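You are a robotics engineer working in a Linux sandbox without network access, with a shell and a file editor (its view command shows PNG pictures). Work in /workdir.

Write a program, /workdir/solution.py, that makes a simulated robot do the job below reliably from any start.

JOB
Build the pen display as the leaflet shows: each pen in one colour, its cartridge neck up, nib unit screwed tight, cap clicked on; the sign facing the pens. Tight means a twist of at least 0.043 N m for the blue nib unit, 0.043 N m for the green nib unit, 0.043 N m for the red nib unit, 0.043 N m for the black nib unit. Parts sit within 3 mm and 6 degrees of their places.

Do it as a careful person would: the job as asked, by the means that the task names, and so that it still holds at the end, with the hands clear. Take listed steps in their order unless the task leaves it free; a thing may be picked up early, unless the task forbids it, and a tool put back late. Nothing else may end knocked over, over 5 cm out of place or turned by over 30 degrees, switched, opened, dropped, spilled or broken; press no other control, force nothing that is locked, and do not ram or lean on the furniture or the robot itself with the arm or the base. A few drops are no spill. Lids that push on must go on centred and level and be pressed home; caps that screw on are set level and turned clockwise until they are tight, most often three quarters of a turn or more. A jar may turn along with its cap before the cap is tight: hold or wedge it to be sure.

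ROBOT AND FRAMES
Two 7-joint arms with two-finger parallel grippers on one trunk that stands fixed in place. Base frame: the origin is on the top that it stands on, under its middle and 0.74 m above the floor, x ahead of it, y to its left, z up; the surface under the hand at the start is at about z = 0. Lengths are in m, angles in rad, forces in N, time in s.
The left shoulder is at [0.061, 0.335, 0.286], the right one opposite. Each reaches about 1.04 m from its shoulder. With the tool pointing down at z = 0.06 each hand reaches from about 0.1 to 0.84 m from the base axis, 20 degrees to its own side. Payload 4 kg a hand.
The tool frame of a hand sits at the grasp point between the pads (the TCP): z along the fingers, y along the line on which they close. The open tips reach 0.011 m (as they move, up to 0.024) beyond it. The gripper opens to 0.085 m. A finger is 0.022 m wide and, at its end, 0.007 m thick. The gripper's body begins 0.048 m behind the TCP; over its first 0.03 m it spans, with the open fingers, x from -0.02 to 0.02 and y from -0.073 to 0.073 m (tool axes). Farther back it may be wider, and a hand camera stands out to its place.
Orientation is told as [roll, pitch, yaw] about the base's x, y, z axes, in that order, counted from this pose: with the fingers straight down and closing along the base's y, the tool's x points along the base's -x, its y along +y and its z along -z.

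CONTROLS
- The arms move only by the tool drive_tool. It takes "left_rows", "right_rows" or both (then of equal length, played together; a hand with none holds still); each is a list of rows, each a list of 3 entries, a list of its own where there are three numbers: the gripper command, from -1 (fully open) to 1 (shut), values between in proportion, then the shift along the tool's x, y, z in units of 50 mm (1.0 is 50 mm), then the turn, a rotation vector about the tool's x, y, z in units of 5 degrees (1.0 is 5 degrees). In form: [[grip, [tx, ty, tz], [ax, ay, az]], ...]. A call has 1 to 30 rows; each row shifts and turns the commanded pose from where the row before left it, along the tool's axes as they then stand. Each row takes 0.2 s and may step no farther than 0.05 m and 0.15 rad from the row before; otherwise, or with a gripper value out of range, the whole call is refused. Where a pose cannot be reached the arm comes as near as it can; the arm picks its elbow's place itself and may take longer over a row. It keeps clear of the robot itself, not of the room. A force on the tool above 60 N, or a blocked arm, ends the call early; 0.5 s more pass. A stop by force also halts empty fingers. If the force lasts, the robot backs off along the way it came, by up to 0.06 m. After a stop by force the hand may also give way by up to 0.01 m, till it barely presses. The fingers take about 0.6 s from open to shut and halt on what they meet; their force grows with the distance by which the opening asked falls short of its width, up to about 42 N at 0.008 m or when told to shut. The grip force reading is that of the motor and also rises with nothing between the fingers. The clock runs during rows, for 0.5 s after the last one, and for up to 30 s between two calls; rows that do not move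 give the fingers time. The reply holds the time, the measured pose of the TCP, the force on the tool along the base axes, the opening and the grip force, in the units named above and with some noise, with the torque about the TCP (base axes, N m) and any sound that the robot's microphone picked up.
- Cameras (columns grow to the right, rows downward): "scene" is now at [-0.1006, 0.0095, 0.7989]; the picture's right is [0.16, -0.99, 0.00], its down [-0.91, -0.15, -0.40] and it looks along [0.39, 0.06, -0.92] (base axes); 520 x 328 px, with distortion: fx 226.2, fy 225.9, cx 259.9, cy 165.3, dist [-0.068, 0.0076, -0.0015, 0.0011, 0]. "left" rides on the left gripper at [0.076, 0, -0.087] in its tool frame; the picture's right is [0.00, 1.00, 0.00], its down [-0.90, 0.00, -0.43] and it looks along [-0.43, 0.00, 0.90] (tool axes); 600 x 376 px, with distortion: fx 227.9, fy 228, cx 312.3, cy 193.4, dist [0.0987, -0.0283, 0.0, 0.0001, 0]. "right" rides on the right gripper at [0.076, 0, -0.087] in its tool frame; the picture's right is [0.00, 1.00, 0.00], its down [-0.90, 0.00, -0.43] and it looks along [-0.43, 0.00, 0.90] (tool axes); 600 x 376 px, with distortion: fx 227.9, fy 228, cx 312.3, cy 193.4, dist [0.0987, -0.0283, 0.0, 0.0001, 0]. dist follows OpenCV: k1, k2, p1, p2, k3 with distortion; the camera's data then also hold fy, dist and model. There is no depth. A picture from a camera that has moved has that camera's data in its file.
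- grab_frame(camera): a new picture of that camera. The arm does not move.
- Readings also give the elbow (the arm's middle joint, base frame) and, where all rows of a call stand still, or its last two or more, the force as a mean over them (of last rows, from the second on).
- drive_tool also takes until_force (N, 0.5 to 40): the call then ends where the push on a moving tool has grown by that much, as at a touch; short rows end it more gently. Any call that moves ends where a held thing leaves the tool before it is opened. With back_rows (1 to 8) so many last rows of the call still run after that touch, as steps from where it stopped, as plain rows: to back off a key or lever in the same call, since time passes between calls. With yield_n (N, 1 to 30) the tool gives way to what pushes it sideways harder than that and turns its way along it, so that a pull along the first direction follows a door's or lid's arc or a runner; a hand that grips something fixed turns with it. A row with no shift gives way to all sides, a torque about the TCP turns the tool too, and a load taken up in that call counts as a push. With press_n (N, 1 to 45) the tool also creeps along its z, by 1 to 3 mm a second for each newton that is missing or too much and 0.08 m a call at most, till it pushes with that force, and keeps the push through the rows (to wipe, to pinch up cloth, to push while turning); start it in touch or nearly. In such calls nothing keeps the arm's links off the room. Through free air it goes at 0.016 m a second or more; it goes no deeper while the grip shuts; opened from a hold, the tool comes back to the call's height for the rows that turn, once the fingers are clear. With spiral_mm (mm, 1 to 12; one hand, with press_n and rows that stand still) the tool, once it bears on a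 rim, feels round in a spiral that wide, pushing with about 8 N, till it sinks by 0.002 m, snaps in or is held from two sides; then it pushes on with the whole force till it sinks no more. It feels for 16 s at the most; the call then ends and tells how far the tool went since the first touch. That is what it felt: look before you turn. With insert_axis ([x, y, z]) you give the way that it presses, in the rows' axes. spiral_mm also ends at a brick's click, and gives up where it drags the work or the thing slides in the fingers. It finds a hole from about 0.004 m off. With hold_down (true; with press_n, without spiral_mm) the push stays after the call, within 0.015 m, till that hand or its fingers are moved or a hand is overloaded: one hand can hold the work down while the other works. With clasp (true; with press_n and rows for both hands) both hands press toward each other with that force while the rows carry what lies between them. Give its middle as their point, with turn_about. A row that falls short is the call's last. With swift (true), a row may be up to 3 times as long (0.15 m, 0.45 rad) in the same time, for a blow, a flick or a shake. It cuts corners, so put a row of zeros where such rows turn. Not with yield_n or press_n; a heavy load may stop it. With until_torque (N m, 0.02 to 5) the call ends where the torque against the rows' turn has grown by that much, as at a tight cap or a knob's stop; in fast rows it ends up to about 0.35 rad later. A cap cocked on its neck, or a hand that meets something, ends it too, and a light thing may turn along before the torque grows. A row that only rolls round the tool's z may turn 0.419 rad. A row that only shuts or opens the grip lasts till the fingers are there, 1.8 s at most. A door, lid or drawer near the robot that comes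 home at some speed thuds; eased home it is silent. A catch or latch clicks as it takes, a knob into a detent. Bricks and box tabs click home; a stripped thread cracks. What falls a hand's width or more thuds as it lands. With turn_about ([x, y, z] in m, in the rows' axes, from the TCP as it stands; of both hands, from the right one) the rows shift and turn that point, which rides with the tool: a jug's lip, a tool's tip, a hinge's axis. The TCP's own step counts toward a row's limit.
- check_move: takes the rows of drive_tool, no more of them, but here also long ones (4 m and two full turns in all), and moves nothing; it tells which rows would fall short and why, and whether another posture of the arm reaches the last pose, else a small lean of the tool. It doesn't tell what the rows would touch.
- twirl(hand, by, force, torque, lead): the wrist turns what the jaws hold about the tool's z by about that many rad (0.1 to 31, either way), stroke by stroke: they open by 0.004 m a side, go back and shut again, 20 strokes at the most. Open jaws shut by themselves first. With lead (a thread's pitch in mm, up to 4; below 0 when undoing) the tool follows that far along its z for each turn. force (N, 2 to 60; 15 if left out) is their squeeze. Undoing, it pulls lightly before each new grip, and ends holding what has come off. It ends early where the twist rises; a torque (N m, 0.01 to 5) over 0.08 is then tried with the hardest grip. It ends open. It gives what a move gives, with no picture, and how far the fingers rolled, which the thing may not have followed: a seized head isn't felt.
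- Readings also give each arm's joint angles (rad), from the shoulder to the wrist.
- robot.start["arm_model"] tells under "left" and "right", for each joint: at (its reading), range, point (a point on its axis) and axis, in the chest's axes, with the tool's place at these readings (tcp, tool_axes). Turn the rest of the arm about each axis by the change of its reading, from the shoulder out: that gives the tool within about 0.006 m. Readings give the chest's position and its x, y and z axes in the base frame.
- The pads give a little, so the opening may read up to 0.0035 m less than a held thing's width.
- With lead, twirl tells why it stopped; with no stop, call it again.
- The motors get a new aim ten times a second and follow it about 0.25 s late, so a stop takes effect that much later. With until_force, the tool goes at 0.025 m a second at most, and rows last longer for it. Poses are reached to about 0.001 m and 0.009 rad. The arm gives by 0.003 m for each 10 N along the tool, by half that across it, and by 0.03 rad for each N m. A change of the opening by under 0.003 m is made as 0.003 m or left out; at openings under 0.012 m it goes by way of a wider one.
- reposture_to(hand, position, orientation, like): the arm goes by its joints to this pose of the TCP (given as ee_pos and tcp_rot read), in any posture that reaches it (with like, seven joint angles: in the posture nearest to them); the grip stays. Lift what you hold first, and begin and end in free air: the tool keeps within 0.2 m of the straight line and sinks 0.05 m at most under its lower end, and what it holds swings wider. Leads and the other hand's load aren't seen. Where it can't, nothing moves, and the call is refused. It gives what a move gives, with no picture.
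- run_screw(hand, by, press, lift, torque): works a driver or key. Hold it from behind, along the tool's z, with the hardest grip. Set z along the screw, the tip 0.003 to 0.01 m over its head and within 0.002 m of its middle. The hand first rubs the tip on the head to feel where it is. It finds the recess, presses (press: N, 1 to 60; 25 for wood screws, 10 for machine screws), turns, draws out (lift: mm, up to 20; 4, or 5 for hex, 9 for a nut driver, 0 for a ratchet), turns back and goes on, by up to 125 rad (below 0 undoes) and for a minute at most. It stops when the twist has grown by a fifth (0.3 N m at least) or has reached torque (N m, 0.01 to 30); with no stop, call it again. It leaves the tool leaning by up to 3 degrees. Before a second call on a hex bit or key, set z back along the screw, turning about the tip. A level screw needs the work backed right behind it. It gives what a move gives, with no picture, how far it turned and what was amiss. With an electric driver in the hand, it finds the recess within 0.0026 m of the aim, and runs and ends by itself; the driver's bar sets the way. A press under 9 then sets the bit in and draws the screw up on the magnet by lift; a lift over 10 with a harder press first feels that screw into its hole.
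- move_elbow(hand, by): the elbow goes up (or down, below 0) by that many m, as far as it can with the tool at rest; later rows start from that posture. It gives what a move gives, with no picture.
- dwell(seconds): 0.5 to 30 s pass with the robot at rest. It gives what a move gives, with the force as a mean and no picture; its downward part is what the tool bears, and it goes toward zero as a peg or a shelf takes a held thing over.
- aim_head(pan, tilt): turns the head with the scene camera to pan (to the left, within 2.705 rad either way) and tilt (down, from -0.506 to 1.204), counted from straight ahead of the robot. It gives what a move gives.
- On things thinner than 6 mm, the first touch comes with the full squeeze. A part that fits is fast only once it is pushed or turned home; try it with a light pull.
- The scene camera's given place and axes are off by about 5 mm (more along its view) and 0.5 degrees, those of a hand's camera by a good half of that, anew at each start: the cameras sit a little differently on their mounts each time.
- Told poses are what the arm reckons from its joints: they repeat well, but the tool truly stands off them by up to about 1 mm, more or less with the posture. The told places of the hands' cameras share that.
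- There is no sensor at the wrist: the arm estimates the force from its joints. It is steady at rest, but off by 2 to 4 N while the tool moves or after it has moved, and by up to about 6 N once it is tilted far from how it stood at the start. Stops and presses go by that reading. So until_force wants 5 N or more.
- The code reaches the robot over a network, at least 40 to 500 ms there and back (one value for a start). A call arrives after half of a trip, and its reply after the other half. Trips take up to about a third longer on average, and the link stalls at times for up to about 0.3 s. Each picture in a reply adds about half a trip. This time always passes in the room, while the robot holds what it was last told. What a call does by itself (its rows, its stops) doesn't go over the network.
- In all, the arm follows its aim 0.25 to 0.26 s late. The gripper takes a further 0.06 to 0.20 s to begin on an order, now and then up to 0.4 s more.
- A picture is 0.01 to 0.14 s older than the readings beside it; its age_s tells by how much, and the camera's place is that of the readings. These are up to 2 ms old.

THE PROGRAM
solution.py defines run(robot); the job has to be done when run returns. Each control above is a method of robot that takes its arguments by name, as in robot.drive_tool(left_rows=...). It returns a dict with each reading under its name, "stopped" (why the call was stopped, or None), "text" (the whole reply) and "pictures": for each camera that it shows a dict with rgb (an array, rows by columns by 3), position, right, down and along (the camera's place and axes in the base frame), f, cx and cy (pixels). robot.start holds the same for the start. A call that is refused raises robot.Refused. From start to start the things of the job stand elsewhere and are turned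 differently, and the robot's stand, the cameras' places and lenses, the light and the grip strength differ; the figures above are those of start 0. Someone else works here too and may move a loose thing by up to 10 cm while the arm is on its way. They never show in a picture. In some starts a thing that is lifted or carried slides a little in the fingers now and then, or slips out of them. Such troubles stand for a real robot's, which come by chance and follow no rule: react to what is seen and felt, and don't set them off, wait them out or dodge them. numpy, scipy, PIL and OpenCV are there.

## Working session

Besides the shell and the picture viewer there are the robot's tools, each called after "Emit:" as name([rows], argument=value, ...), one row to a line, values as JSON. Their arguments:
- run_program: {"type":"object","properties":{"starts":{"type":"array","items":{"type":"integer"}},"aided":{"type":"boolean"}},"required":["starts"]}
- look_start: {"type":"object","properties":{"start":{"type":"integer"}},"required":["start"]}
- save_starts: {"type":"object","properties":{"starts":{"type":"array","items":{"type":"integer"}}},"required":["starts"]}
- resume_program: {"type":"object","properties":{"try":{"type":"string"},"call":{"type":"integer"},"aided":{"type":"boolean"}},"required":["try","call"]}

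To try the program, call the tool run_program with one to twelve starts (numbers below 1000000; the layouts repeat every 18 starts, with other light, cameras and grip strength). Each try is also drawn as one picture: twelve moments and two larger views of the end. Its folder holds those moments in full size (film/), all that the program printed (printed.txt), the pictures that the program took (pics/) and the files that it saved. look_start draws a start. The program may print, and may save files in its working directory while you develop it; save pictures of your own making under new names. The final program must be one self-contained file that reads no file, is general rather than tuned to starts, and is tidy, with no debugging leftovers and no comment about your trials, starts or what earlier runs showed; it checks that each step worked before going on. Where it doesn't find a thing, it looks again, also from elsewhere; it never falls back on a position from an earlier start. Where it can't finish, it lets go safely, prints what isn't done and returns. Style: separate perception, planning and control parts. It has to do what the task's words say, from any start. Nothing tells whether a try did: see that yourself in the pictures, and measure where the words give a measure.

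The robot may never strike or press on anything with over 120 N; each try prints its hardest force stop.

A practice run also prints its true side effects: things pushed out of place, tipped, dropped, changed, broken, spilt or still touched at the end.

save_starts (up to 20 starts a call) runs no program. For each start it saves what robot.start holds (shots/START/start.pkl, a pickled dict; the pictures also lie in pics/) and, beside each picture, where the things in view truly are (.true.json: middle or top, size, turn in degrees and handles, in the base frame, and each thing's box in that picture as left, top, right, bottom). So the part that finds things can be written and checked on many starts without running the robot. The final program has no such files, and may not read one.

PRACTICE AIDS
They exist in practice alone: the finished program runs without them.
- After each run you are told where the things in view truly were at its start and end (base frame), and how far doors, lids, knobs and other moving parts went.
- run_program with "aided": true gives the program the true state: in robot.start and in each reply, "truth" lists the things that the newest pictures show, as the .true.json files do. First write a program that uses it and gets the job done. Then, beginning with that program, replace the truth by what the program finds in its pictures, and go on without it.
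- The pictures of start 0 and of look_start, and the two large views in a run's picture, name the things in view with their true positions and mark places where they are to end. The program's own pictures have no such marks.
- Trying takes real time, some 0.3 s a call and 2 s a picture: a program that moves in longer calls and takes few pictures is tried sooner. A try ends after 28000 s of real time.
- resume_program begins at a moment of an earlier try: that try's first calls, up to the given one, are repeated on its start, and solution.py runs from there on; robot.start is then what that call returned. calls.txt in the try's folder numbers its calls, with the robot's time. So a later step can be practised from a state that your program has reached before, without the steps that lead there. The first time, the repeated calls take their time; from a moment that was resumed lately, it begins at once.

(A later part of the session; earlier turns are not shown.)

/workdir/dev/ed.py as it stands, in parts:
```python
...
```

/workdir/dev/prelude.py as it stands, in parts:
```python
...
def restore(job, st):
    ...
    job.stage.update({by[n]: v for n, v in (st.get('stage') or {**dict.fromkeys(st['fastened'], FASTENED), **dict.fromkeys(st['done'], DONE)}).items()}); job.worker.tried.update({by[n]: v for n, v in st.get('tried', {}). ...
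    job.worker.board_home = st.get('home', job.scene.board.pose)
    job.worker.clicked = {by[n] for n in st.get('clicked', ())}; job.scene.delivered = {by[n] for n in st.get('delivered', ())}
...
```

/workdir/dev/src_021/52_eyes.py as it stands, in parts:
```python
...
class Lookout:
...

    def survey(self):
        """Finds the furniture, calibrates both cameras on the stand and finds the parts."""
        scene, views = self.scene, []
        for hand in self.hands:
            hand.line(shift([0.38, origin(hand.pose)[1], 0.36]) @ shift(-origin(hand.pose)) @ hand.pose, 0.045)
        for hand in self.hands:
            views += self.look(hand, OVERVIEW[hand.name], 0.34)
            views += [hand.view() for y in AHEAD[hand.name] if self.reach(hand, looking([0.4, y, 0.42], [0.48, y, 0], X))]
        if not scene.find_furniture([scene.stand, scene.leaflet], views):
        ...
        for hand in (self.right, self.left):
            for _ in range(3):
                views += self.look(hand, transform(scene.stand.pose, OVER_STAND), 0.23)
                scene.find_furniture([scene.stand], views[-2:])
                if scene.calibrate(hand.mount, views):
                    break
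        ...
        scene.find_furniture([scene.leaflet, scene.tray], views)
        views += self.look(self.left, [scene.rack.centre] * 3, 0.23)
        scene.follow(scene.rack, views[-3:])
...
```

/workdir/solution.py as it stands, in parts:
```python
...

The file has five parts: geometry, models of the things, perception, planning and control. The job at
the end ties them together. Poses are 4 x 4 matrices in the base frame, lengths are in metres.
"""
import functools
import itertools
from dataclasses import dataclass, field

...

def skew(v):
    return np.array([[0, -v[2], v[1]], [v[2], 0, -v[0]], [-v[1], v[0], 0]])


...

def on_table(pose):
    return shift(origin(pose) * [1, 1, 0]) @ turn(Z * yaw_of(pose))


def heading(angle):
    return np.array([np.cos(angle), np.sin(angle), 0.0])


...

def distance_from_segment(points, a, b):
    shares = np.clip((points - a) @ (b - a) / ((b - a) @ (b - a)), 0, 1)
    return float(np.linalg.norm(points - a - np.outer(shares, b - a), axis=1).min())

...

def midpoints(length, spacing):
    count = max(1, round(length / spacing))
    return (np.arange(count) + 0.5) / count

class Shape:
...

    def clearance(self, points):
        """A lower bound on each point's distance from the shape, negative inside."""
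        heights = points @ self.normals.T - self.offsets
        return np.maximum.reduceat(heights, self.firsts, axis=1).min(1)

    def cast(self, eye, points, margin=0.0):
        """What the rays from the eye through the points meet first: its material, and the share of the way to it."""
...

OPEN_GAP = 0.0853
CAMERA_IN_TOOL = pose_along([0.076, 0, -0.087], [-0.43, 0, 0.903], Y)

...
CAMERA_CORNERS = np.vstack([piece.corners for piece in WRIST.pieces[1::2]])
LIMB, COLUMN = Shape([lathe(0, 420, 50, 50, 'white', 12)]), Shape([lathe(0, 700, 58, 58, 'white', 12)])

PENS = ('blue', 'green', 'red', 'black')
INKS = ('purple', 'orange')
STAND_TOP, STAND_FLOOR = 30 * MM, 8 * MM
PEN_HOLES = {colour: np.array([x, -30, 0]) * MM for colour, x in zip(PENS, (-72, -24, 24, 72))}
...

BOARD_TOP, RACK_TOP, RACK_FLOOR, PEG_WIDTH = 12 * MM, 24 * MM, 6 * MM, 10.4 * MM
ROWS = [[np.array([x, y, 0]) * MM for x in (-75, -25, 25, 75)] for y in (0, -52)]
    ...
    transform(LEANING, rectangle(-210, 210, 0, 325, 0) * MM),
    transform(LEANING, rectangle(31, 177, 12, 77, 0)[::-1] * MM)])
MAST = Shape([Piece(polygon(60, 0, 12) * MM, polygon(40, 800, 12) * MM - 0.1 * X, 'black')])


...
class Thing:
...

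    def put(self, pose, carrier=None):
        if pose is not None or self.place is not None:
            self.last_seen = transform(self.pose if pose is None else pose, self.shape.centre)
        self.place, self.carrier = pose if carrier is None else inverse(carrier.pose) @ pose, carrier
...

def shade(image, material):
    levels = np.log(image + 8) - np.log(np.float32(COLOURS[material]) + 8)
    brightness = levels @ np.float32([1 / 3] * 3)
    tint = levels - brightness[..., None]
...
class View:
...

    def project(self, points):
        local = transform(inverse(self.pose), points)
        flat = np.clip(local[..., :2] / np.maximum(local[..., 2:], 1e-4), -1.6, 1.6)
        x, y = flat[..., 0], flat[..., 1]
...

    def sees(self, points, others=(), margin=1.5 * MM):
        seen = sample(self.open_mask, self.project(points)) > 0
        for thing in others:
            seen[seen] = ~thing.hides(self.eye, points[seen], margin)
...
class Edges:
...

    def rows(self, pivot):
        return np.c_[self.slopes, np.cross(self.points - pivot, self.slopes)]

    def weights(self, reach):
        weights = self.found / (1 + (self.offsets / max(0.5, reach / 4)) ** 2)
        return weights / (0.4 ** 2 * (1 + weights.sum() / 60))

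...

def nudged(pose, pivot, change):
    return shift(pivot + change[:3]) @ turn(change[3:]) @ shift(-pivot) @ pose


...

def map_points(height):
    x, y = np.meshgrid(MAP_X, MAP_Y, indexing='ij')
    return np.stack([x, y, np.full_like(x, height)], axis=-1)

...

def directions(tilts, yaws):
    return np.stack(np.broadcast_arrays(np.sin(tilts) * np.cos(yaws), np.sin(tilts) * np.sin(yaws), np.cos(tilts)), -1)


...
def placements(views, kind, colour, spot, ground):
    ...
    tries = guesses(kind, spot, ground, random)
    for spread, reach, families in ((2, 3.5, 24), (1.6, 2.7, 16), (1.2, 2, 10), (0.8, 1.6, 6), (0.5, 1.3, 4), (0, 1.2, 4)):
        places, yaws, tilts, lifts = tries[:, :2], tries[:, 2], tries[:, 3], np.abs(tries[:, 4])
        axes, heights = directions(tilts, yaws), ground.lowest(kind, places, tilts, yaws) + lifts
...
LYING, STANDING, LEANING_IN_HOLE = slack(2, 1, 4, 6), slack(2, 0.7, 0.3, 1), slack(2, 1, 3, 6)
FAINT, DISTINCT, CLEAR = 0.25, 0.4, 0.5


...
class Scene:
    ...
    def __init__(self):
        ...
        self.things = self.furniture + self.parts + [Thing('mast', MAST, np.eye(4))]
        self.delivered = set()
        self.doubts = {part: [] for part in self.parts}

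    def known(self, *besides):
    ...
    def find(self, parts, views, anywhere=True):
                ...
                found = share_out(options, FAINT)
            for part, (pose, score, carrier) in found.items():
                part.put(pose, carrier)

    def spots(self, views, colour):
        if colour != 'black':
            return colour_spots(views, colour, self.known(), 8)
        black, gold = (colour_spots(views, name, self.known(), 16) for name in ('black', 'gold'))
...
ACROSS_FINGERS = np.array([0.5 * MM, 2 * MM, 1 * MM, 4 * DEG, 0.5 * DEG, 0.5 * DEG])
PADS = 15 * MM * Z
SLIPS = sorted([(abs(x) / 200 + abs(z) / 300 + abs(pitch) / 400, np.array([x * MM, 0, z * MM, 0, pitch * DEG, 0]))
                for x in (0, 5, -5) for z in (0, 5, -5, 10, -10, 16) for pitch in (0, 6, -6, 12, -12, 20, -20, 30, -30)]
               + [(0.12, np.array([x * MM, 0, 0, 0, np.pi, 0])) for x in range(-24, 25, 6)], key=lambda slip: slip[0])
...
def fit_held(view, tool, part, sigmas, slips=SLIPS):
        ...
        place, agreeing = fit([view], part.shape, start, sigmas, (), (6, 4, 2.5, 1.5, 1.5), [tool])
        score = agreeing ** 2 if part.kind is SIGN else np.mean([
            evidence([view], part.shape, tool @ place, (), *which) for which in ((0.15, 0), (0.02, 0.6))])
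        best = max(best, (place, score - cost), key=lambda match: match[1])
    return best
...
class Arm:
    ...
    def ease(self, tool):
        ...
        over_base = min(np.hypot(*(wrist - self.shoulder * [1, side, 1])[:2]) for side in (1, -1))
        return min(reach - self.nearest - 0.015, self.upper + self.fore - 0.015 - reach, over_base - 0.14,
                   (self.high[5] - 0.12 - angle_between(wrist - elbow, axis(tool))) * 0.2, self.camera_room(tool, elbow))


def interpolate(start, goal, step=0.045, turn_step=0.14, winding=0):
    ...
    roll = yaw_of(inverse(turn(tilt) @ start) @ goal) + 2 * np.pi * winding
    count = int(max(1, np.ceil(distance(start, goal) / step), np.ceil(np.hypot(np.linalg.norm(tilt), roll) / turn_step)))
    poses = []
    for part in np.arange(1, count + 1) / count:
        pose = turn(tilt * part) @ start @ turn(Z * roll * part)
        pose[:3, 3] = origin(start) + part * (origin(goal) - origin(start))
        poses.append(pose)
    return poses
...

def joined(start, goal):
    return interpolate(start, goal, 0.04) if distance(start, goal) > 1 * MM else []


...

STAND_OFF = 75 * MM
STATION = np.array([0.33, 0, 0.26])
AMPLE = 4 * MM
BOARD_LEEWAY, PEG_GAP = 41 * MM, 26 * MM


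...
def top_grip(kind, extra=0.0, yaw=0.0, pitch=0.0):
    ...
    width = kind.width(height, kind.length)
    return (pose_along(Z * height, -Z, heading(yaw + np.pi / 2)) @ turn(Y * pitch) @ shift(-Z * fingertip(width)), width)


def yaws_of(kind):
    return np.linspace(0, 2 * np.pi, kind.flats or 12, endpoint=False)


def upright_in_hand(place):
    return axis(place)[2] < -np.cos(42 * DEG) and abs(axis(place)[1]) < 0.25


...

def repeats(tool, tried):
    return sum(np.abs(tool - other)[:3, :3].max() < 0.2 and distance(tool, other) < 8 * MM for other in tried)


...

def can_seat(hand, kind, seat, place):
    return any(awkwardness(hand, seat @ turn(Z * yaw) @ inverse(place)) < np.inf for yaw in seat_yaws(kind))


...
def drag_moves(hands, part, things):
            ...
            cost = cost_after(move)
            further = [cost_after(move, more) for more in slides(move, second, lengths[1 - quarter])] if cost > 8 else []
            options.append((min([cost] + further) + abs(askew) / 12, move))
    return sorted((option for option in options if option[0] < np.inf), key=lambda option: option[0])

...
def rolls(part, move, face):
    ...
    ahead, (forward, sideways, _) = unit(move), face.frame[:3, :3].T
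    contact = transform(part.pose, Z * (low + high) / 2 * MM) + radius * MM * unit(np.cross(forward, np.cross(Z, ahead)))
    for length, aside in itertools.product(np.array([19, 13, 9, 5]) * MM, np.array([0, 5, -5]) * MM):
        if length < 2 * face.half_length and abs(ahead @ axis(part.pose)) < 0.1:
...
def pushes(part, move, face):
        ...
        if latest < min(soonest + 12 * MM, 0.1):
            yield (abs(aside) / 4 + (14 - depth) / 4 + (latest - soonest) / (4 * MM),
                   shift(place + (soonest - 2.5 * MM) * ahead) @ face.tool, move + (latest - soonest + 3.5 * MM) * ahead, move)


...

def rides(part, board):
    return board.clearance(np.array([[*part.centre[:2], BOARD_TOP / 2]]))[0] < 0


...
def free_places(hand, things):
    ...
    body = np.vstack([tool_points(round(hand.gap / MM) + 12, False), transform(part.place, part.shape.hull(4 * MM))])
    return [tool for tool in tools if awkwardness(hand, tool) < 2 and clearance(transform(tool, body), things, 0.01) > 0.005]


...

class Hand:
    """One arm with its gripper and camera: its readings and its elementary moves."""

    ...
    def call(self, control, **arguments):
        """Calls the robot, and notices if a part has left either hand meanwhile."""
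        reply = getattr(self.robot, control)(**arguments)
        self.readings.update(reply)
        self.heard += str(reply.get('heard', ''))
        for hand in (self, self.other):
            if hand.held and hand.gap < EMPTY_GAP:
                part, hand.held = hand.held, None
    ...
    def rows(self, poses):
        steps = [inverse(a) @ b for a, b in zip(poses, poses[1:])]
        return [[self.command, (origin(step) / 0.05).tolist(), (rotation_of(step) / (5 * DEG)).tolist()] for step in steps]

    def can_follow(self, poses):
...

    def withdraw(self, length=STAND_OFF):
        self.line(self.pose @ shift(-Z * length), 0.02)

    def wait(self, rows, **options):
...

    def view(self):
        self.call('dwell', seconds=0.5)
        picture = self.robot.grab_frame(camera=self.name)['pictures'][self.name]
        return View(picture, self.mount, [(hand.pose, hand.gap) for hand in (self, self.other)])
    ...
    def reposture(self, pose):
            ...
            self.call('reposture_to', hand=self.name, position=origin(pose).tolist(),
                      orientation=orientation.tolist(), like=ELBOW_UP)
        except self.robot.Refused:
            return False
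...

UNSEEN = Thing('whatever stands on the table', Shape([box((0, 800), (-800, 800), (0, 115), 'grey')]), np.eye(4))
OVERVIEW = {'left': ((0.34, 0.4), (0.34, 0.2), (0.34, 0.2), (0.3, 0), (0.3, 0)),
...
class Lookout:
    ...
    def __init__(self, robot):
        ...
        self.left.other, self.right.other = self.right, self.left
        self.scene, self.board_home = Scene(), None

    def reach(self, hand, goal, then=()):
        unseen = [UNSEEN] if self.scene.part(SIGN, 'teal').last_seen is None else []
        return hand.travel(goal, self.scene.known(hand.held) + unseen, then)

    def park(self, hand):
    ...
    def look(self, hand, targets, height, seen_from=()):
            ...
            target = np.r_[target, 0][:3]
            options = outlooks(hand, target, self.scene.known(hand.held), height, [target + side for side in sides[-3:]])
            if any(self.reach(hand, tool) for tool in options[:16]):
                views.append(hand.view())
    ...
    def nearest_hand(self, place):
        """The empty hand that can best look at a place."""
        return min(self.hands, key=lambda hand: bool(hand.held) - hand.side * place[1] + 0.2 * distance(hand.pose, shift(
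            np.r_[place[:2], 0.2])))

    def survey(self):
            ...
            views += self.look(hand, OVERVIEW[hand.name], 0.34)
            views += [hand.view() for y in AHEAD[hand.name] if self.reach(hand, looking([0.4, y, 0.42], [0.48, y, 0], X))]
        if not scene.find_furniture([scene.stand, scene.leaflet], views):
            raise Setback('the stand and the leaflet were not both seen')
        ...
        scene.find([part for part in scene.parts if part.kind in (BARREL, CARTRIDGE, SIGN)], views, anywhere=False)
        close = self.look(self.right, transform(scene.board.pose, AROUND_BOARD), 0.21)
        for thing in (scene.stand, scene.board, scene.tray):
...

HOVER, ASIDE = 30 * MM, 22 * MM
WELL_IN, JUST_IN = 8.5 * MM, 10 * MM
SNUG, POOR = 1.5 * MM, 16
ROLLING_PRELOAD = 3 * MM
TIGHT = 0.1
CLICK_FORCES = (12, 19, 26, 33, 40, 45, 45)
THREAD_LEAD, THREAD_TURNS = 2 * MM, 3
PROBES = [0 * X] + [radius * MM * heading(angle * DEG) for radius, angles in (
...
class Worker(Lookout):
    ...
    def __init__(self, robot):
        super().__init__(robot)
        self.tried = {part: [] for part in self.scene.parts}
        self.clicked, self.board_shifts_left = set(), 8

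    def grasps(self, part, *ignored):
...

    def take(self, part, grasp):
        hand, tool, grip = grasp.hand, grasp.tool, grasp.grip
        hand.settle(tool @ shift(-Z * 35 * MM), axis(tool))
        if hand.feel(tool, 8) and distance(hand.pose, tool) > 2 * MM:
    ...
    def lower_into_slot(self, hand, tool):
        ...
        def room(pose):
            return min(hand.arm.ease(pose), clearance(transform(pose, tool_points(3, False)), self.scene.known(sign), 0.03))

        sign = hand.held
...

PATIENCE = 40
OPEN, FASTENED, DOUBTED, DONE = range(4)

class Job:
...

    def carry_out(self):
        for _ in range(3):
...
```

```bash
cd /workdir; export OMP_NUM_THREADS=1 OPENBLAS_NUM_THREADS=1; python - <<'E'
exec(open('/workdir/dev/ed.py').read())
# head
sub('00_head','from dataclasses import dataclass, field','from dataclasses import dataclass')
sub('00_head','''The file has five parts: geometry, models of the things, perception, planning and control. The job at
the end ties them together. Poses are 4 x 4 matrices in the base frame, lengths are in metres.
''','''The leaflet's steps are: barrels into the stand, cartridges neck up, nib units screwed on, caps clicked on,
ink bottles into their wells, and the sign into its slot with its print toward the pens.

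The file has five parts: geometry, models of the things, perception, planning and control. The job at the end
ties them together. Poses are 4 x 4 matrices in the base frame, and lengths are in metres unless told otherwise.
''')
sub('00_head','''def skew(v):
''','''def skew(v):
    """The matrix of the cross product with a vector."""
''')
sub('00_head','''def on_table(pose):
''','''def on_table(pose):
    """The level pose on the table that lies under a pose."""
''')
sub('00_head','''def heading(angle):
''','''def heading(angle):
    """The level direction at an angle from x."""
''')
sub('00_head','''def distance_from_segment(points, a, b):
''','''def distance_from_segment(points, a, b):
    """How near any of the points comes to the segment between two ends."""
''')
# shapes
sub('10_shapes','''def midpoints(length, spacing):
''','''def midpoints(length, spacing):
    """The middles of the equal steps that divide a length at about a spacing, as shares of it."""
''')
sub('10_shapes','''OPEN_GAP = 0.0853
''','''# The robot.
OPEN_GAP = 0.0853
''')
sub('10_shapes','''LIMB, COLUMN = Shape([lathe(0, 420, 50, 50, 'white', 12)]), Shape([lathe(0, 700, 58, 58, 'white', 12)])

PENS''','''LIMB, COLUMN = Shape([lathe(0, 420, 50, 50, 'white', 12)]), Shape([lathe(0, 700, 58, 58, 'white', 12)])
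MAST = Shape([Piece(polygon(60, 0, 12) * MM, polygon(40, 800, 12) * MM - 0.1 * X, 'black')])

# The stand, and the places on it that the leaflet gives to each colour.
PENS''')
sub('10_shapes','''0)[::-1] * MM)])
MAST = Shape([Piece(polygon(60, 0, 12) * MM, polygon(40, 800, 12) * MM - 0.1 * X, 'black')])
''','''0)[::-1] * MM)])
''')
sub('10_shapes','''BOARD_TOP, RACK_TOP''','''# The rack of the barrels, cartridges and sign; the peg board of the other parts; the tray and the propped leaflet.
BOARD_TOP, RACK_TOP''')
# views
sub('20_views','''    def clearance(self, points):
        return self.shape.clearance(transform(inverse(self.pose), points))

    def hides(self, eye, points, margin):
''','''    def clearance(self, points):
        return self.shape.clearance(transform(inverse(self.pose), points))

    def hides(self, eye, points, margin):
        """For each point, whether the thing stands between it and the eye."""
''')
sub('20_views','''    def put(self, pose, carrier=None):
''','''    def put(self, pose, carrier=None):
        """Notes where the thing is and what carries it, or that this isn't known any more."""
''')
sub('20_views','''def shade(image, material):
''','''def shade(image, material):
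    """For each pixel, how near its tint is to a material's; brightness counts for black and white alone."""
''')
sub('20_views','''    def project(self, points):
''','''    def project(self, points):
        """The pixels at which points in the base frame appear."""
''')
sub('20_views','''    def sees(self, points, others=(), margin=1.5 * MM):
''','''    def sees(self, points, others=(), margin=1.5 * MM):
        """For each point, whether it is in the picture and hidden by neither a gripper nor another thing."""
''')
# edges
sub('22_edges','''    def rows(self, pivot):
''','''    def rows(self, pivot):
        """How each edge moves in the picture with a shift of the shape and a turn about a pivot."""
''')
sub('22_edges','''    def weights(self, reach):
''','''    def weights(self, reach):
        """How much each edge counts: outliers little, and many edges together no more than a few dozen."""
''')
sub('22_edges','''def nudged(pose, pivot, change):
''','''def nudged(pose, pivot, change):
    """A pose after a shift and a turn about a pivot, given as six numbers."""
''')
sub('22_edges','''def map_points(height):
''','''def map_points(height):
    """The cells of a map of the table, at a height above it."""
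''')
# parts
sub('24_parts','''    for spread, reach, families in ((2, 3.5, 24), (1.6, 2.7, 16), (1.2, 2, 10), (0.8, 1.6, 6), (0.5, 1.3, 4), (0, 1.2, 4)):
''','''    rounds = ((2, 3.5, 24), (1.6, 2.7, 16), (1.2, 2, 10), (0.8, 1.6, 6), (0.5, 1.3, 4), (0, 1.2, 4))
    for spread, reach, families in rounds:
''')
sub('24_parts','''def directions(tilts, yaws):
''','''def directions(tilts, yaws):
    """Unit vectors at these angles from the vertical and around it."""
''')
sub('24_parts','''FAINT, DISTINCT, CLEAR = 0.25, 0.4, 0.5
''','''FAINT, DISTINCT, CLEAR = 0.25, 0.4, 0.5     # scores at which a part counts as seen, ever more surely
''')
# scene
sub('28_scene','''            for part, (pose, score, carrier) in found.items():
                note('found', part.name, score, part_error(part, pose))  # DEV''','''            for part, (pose, _, carrier) in found.items():
                note('found', part.name, _, part_error(part, pose))  # DEV''')
sub('28_scene','''    def spots(self, views, colour):
''','''    def spots(self, views, colour):
        """Where parts of a colour may be. Black ones are also sought by their gold bands."""
''')
sub('28_scene','''        self.delivered = set()
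        self.doubts = {part: [] for part in self.parts}
''','''        self.delivered = set()                              # the parts that were ever brought to their seats
        self.doubts = {part: [] for part in self.parts}     # where each part was sought in vain
''')
sub('28_scene','''PADS = 15 * MM * Z
''','''PADS = 15 * MM * Z
# The ways in which a part may have slid, swung or been taken end for end, each with a cost; the likeliest first.
''')
sub('28_scene','''        score = agreeing ** 2 if part.kind is SIGN else np.mean([
            evidence([view], part.shape, tool @ place, (), *which) for which in ((0.15, 0), (0.02, 0.6))])
''','''        whole = evidence([view], part.shape, tool @ place, least_seen=0.15)
        ends = evidence([view], part.shape, tool @ place, least_seen=0.02, crosswise=0.6)
        score = agreeing ** 2 if part.kind is SIGN else (whole + ends) / 2
''')
# kinematics
sub('40_kinematics','''        return min(reach - self.nearest - 0.015, self.upper + self.fore - 0.015 - reach, over_base - 0.14,
                   (self.high[5] - 0.12 - angle_between(wrist - elbow, axis(tool))) * 0.2, self.camera_room(tool, elbow))
''','''        bend_left = self.high[5] - 0.12 - angle_between(wrist - elbow, axis(tool))
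        return min(reach - self.nearest - 0.015, self.upper + self.fore - 0.015 - reach, over_base - 0.14,
                   0.2 * bend_left, self.camera_room(tool, elbow))
''')
sub('40_kinematics','''    count = int(max(1, np.ceil(distance(start, goal) / step), np.ceil(np.hypot(np.linalg.norm(tilt), roll) / turn_step)))
    poses = []
    for part in np.arange(1, count + 1) / count:
        pose = turn(tilt * part) @ start @ turn(Z * roll * part)
        pose[:3, 3] = origin(start) + part * (origin(goal) - origin(start))
''','''    count = int(np.ceil(max(1, distance(start, goal) / step, np.hypot(np.linalg.norm(tilt), roll) / turn_step)))
    poses = []
    for share in np.arange(1, count + 1) / count:
        pose = turn(tilt * share) @ start @ turn(Z * roll * share)
        pose[:3, 3] = origin(start) + share * (origin(goal) - origin(start))
''')
sub('42_routes','''def joined(start, goal):
''','''def joined(start, goal):
    """The poses from one pose to another; none if they are at the same place."""
''')
# grasps
sub('44_grasps','''STAND_OFF = 75 * MM
STATION = np.array([0.33, 0, 0.26])
AMPLE = 4 * MM
BOARD_LEEWAY, PEG_GAP = 41 * MM, 26 * MM
''','''STAND_OFF = 75 * MM                     # from how far a hand comes straight up to a part
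STATION = np.array([0.33, 0, 0.26])     # where the hands meet, to look at a part or to pass it on
AMPLE = 4 * MM                          # room beside the fingers beyond which more is no better
BOARD_LEEWAY = 38 * MM                  # how far from its first place the peg board may be left
PEG_GAP = 26 * MM
''')
sub('44_grasps','''    return (pose_along(Z * height, -Z, heading(yaw + np.pi / 2)) @ turn(Y * pitch) @ shift(-Z * fingertip(width)), width)
''','''    tips = pose_along(Z * height, -Z, heading(yaw + np.pi / 2)) @ turn(Y * pitch)
    return tips @ shift(-Z * fingertip(width)), width
''')
sub('44_grasps','''def yaws_of(kind):
''','''def yaws_of(kind):
    """The turns about its axis at which a part presents itself alike to the fingers."""
''')
sub('44_grasps','''def upright_in_hand(place):
''','''def upright_in_hand(place):
    """Whether a part at a place in the fingers points its lower end away from the hand."""
''')
sub('44_grasps','''def repeats(tool, tried):
''','''def repeats(tool, tried):
    """How often a pose much like this one has been tried."""
''')
sub('44_grasps','''def can_seat(hand, kind, seat, place):
''','''def can_seat(hand, kind, seat, place):
    """Whether a hand can bring a part at a place in its fingers to a seat."""
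''')
sub('44_grasps','''            further = [cost_after(move, more) for more in slides(move, second, lengths[1 - quarter])] if cost > 8 else []
            options.append((min([cost] + further) + abs(askew) / 12, move))
''','''            if cost > 8:
                cost = min([cost] + [cost_after(move, more) for more in slides(move, second, lengths[1 - quarter])])
            options.append((cost + abs(askew) / 12, move))
''')
sub('44_grasps','''    contact = transform(part.pose, Z * (low + high) / 2 * MM) + radius * MM * unit(np.cross(forward, np.cross(Z, ahead)))
''','''    middle = transform(part.pose, Z * (low + high) / 2 * MM)
    contact = middle + radius * MM * unit(np.cross(forward, np.cross(Z, ahead)))
''')
sub('44_grasps','''            yield (abs(aside) / 4 + (14 - depth) / 4 + (latest - soonest) / (4 * MM),
                   shift(place + (soonest - 2.5 * MM) * ahead) @ face.tool, move + (latest - soonest + 3.5 * MM) * ahead, move)
''','''            cost = abs(aside) / 4 + (14 - depth) / 4 + (latest - soonest) / (4 * MM)
            tool = shift(place + (soonest - 2.5 * MM) * ahead) @ face.tool
            yield cost, tool, move + (latest - soonest + 3.5 * MM) * ahead, move
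''')
sub('44_grasps','''def rides(part, board):
''','''def rides(part, board):
    """Whether a part rests on the peg board, and so moves with it."""
''')
sub('44_grasps','''    return [tool for tool in tools if awkwardness(hand, tool) < 2 and clearance(transform(tool, body), things, 0.01) > 0.005]''','''    return [tool for tool in tools
            if awkwardness(hand, tool) < 2 and clearance(transform(tool, body), things, 0.01) > 0.005]''')
# control
sub('50_control','''class Hand:
''','''class Refusal(Setback):
    """The robot refused a call, and nothing has moved."""


class Hand:
''')
sub('50_control','''        reply = getattr(self.robot, control)(**arguments)
''','''        try:
            reply = getattr(self.robot, control)(**arguments)
        except self.robot.Refused as refused:
            raise Refusal(f'the robot refused a call ({refused})') from refused
''')
sub('50_control','''                      orientation=orientation.tolist(), like=ELBOW_UP)
        except self.robot.Refused:''','''                      orientation=orientation.tolist(), like=ELBOW_UP)
        except Refusal:''')
sub('50_control','''        steps = [inverse(a) @ b for a, b in zip(poses, poses[1:])]
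        return [[self.command, (origin(step) / 0.05).tolist(), (rotation_of(step) / (5 * DEG)).tolist()] for step in steps]
''','''        """The rows that lead from each of the poses to the next."""
        steps = [inverse(a) @ b for a, b in zip(poses, poses[1:])]
        return [[self.command, (origin(step) / 0.05).tolist(), (rotation_of(step) / (5 * DEG)).tolist()]
                for step in steps]
''')
sub('50_control','''    def view(self):
''','''    def view(self):
        """A picture of the hand's camera, taken once the arm is at rest."""
''')
sub('50_control','''    def withdraw(self, length=STAND_OFF):
''','''    def withdraw(self, length=STAND_OFF):
        """Draws the hand straight back along its fingers."""
''')
# eyes
sub('52_eyes','''UNSEEN = Thing(''','''# What the hands keep clear of until the table has been seen, and the places at which they look.
UNSEEN = Thing(''')
sub('52_eyes','''        self.scene, self.board_home = Scene(), None

    def reach(self, hand, goal, then=()):
        unseen = [UNSEEN] if self.scene.part(SIGN, 'teal').last_seen is None else []
        return hand.travel(goal, self.scene.known(hand.held) + unseen, then)
''','''        self.scene, self.unseen, self.board_home = Scene(), [UNSEEN], None

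    def reach(self, hand, goal, then=()):
        """Takes a hand past all things to a pose from which it can go on to some more; False if there is no way."""
        return hand.travel(goal, self.scene.known(hand.held) + self.unseen, then)
''')
sub('52_eyes','''            options = outlooks(hand, target, self.scene.known(hand.held), height, [target + side for side in sides[-3:]])
''','''            eyes = [target + side for side in sides[-3:]]
            options = outlooks(hand, target, self.scene.known(hand.held), height, eyes)
''')
sub('52_eyes','''        return min(self.hands, key=lambda hand: bool(hand.held) - hand.side * place[1] + 0.2 * distance(hand.pose, shift(
            np.r_[place[:2], 0.2])))
''','''        over = shift(np.r_[place[:2], 0.2])
        return min(self.hands, key=lambda hand: bool(hand.held) - hand.side * place[1] + distance(hand.pose, over) / 5)
''')
sub('52_eyes','''            views += [hand.view() for y in AHEAD[hand.name] if self.reach(hand, looking([0.4, y, 0.42], [0.48, y, 0], X))]
''','''            for y in AHEAD[hand.name]:
                if self.reach(hand, looking([0.4, y, 0.42], [0.48, y, 0], X)):
                    views.append(hand.view())
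''')
sub('52_eyes','''        close = self.look(self.right''','''        if scene.part(SIGN, *SIGN.colours).place is None:
            raise Setback('the sign was not seen in the rack')
        self.unseen = []
        close = self.look(self.right''')
# skills
sub('54_skills','''HOVER, ASIDE = 30 * MM, 22 * MM
WELL_IN, JUST_IN = 8.5 * MM, 10 * MM
SNUG, POOR = 1.5 * MM, 16
ROLLING_PRELOAD = 3 * MM
TIGHT = 0.1
CLICK_FORCES = (12, 19, 26, 33, 40, 45, 45)
''','''HOVER, ASIDE = 30 * MM, 22 * MM                 # where a part waits, over and beside its seat, for a last look
WELL_IN, JUST_IN = 8.5 * MM, 10 * MM            # how far above its seat a part that has gone in may come to a stop
SNUG, POOR = 1.5 * MM, 16                       # the room and the cost at which a grasp becomes doubtful
ROLLING_PRELOAD = 3 * MM                        # the arm's give that bears on a part while it is rolled
TIGHT = 0.1                                     # N m, well over the 0.043 that is asked for
CLICK_FORCES = (12, 19, 26, 33, 40, 45, 45)     # N, tried in turn
''')
sub('54_skills','''        self.tried = {part: [] for part in self.scene.parts}
        self.clicked, self.board_shifts_left = set(), 8
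''','''        self.tried = {part: [] for part in self.scene.parts}    # the tool's poses that were used on each part
        self.clicked, self.board_shifts_left = set(), 8
''')
sub('54_skills','''    def take(self, part, grasp):
''','''    def take(self, part, grasp):
        """Closes the fingers on a part, checks its width and lifts it."""
''')
sub('54_skills','''            return min(hand.arm.ease(pose), clearance(transform(pose, tool_points(3, False)), self.scene.known(sign), 0.03))
''','''            body = transform(pose, tool_points(3, False))
            return min(hand.arm.ease(pose), clearance(body, self.scene.known(sign), 0.03))
''')
# job
sub('60_job','''PATIENCE = 40
''','''PATIENCE = 40       # the most steps spent on one part
''')
sub('60_job','''    try:
        job.carry_out()
    except robot.Refused as refusal:
        print(f'The robot refused a call: {refusal}')
    job.wind_up()''','''    job.carry_out()
    job.wind_up()''')
sub('60_job','''    def carry_out(self):
''','''    def carry_out(self):
        """Surveys the table and works through the steps, as far as that can be done."""
''')
E
sed -i 's/    job.worker.board_home = st.get/    job.worker.unseen = []; job.worker.board_home = st.get/' dev/prelude.py
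python dev/build.py final; awk 'length>120 {print FNR": "$0}' solution.py; grep -n -i -E "note\(|DEV|truth|start[0-9]|trial" solution.py
```

```text
2576 lines
577:    """Standard deviations of a pose, from millimetres and degrees."""
```

```bash
cd /workdir; export OMP_NUM_THREADS=1 OPENBLAS_NUM_THREADS=1; python - <<'E'
exec(open('/workdir/dev/ed.py').read())
sub('52_eyes','''    def survey(self):
        """Finds the furniture, calibrates both cameras on the stand and finds the parts."""
        scene, views = self.scene, []
''','''    def survey(self, aside):
        """Finds the furniture, calibrates both cameras on the stand and finds the parts, from viewpoints so far aside."""
        scene, views, self.unseen = self.scene, [], [UNSEEN]
        for thing in scene.parts + scene.furniture:
            thing.put(None)
''')
sub('52_eyes','''"""Finds the furniture, calibrates both cameras on the stand and finds the parts, from viewpoints so far aside."""''','''"""Finds the furniture, calibrates both cameras on the stand and finds the parts.

        The viewpoints are shifted so far aside from the usual ones.
        """''')
sub('52_eyes','''self.look(hand, OVERVIEW[hand.name], 0.34)
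            for y in AHEAD[hand.name]:''','''self.look(hand, np.add(OVERVIEW[hand.name], aside), 0.34)
            for y in np.add(AHEAD[hand.name], aside):''')
sub('52_eyes','''[scene.rack.centre] * 3, 0.23)''','''[scene.rack.centre + aside * Y] * 3, 0.23)''')
sub('60_job','''        for _ in range(3):
            try:
                if resumed(self): break  # DEV
                self.worker.survey()''','''        for aside in (0, 0.05, -0.05):
            try:
                if resumed(self): break  # DEV
                self.worker.survey(aside)''')
E
python dev/build.py dev; sed -n '/def survey/,/def recover_stand/p' dev/src/52_eyes.py
```

```text
2687 lines
    def survey(self, aside):
        """Finds the furniture, calibrates both cameras on the stand and finds the parts.

        The viewpoints are shifted so far aside from the usual ones.
        """
        scene, views, self.unseen = self.scene, [], [UNSEEN]
        for thing in scene.parts + scene.furniture:
            thing.put(None)
        for hand in self.hands:
            hand.line(shift([0.38, origin(hand.pose)[1], 0.36]) @ shift(-origin(hand.pose)) @ hand.pose, 0.045)
        for hand in self.hands:
            views += self.look(hand, np.add(OVERVIEW[hand.name], aside), 0.34)
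            for y in np.add(AHEAD[hand.name], aside):
                if self.reach(hand, looking([0.4, y, 0.42], [0.48, y, 0], X)):
                    views.append(hand.view())
        if not scene.find_furniture([scene.stand, scene.leaflet], views):
            raise Setback('the stand and the leaflet were not both seen')
        for hand in (self.right, self.left):
            for _ in range(3):
                views += self.look(hand, transform(scene.stand.pose, OVER_STAND), 0.23)
                scene.find_furniture([scene.stand], views[-2:])
                if scene.calibrate(hand.mount, views):
                    break
        if not scene.find_furniture([scene.rack, scene.board], views):
            raise Setback('the rack and the peg board were not both seen')
        scene.find_furniture([scene.leaflet, scene.tray], views)
        views += self.look(self.left, [scene.rack.centre + aside * Y] * 3, 0.23)
        scene.follow(scene.rack, views[-3:])
        scene.find([part for part in scene.parts if part.kind in (BARREL, CARTRIDGE, SIGN)], views, anywhere=False)
        if scene.part(SIGN, *SIGN.colours).place is None:
            raise Setback('the sign was not seen in the rack')
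        self.unseen = []
        close = self.look(self.right, transform(scene.board.pose, AROUND_BOARD), 0.21)
        for thing in (scene.stand, scene.board, scene.tray):
            if thing.place is not None:
                scene.follow(thing, close)
        scene.find([part for part in scene.parts if part.place is None], views + close)
        self.board_home = scene.board.pose

    def recover_stand(self):
```

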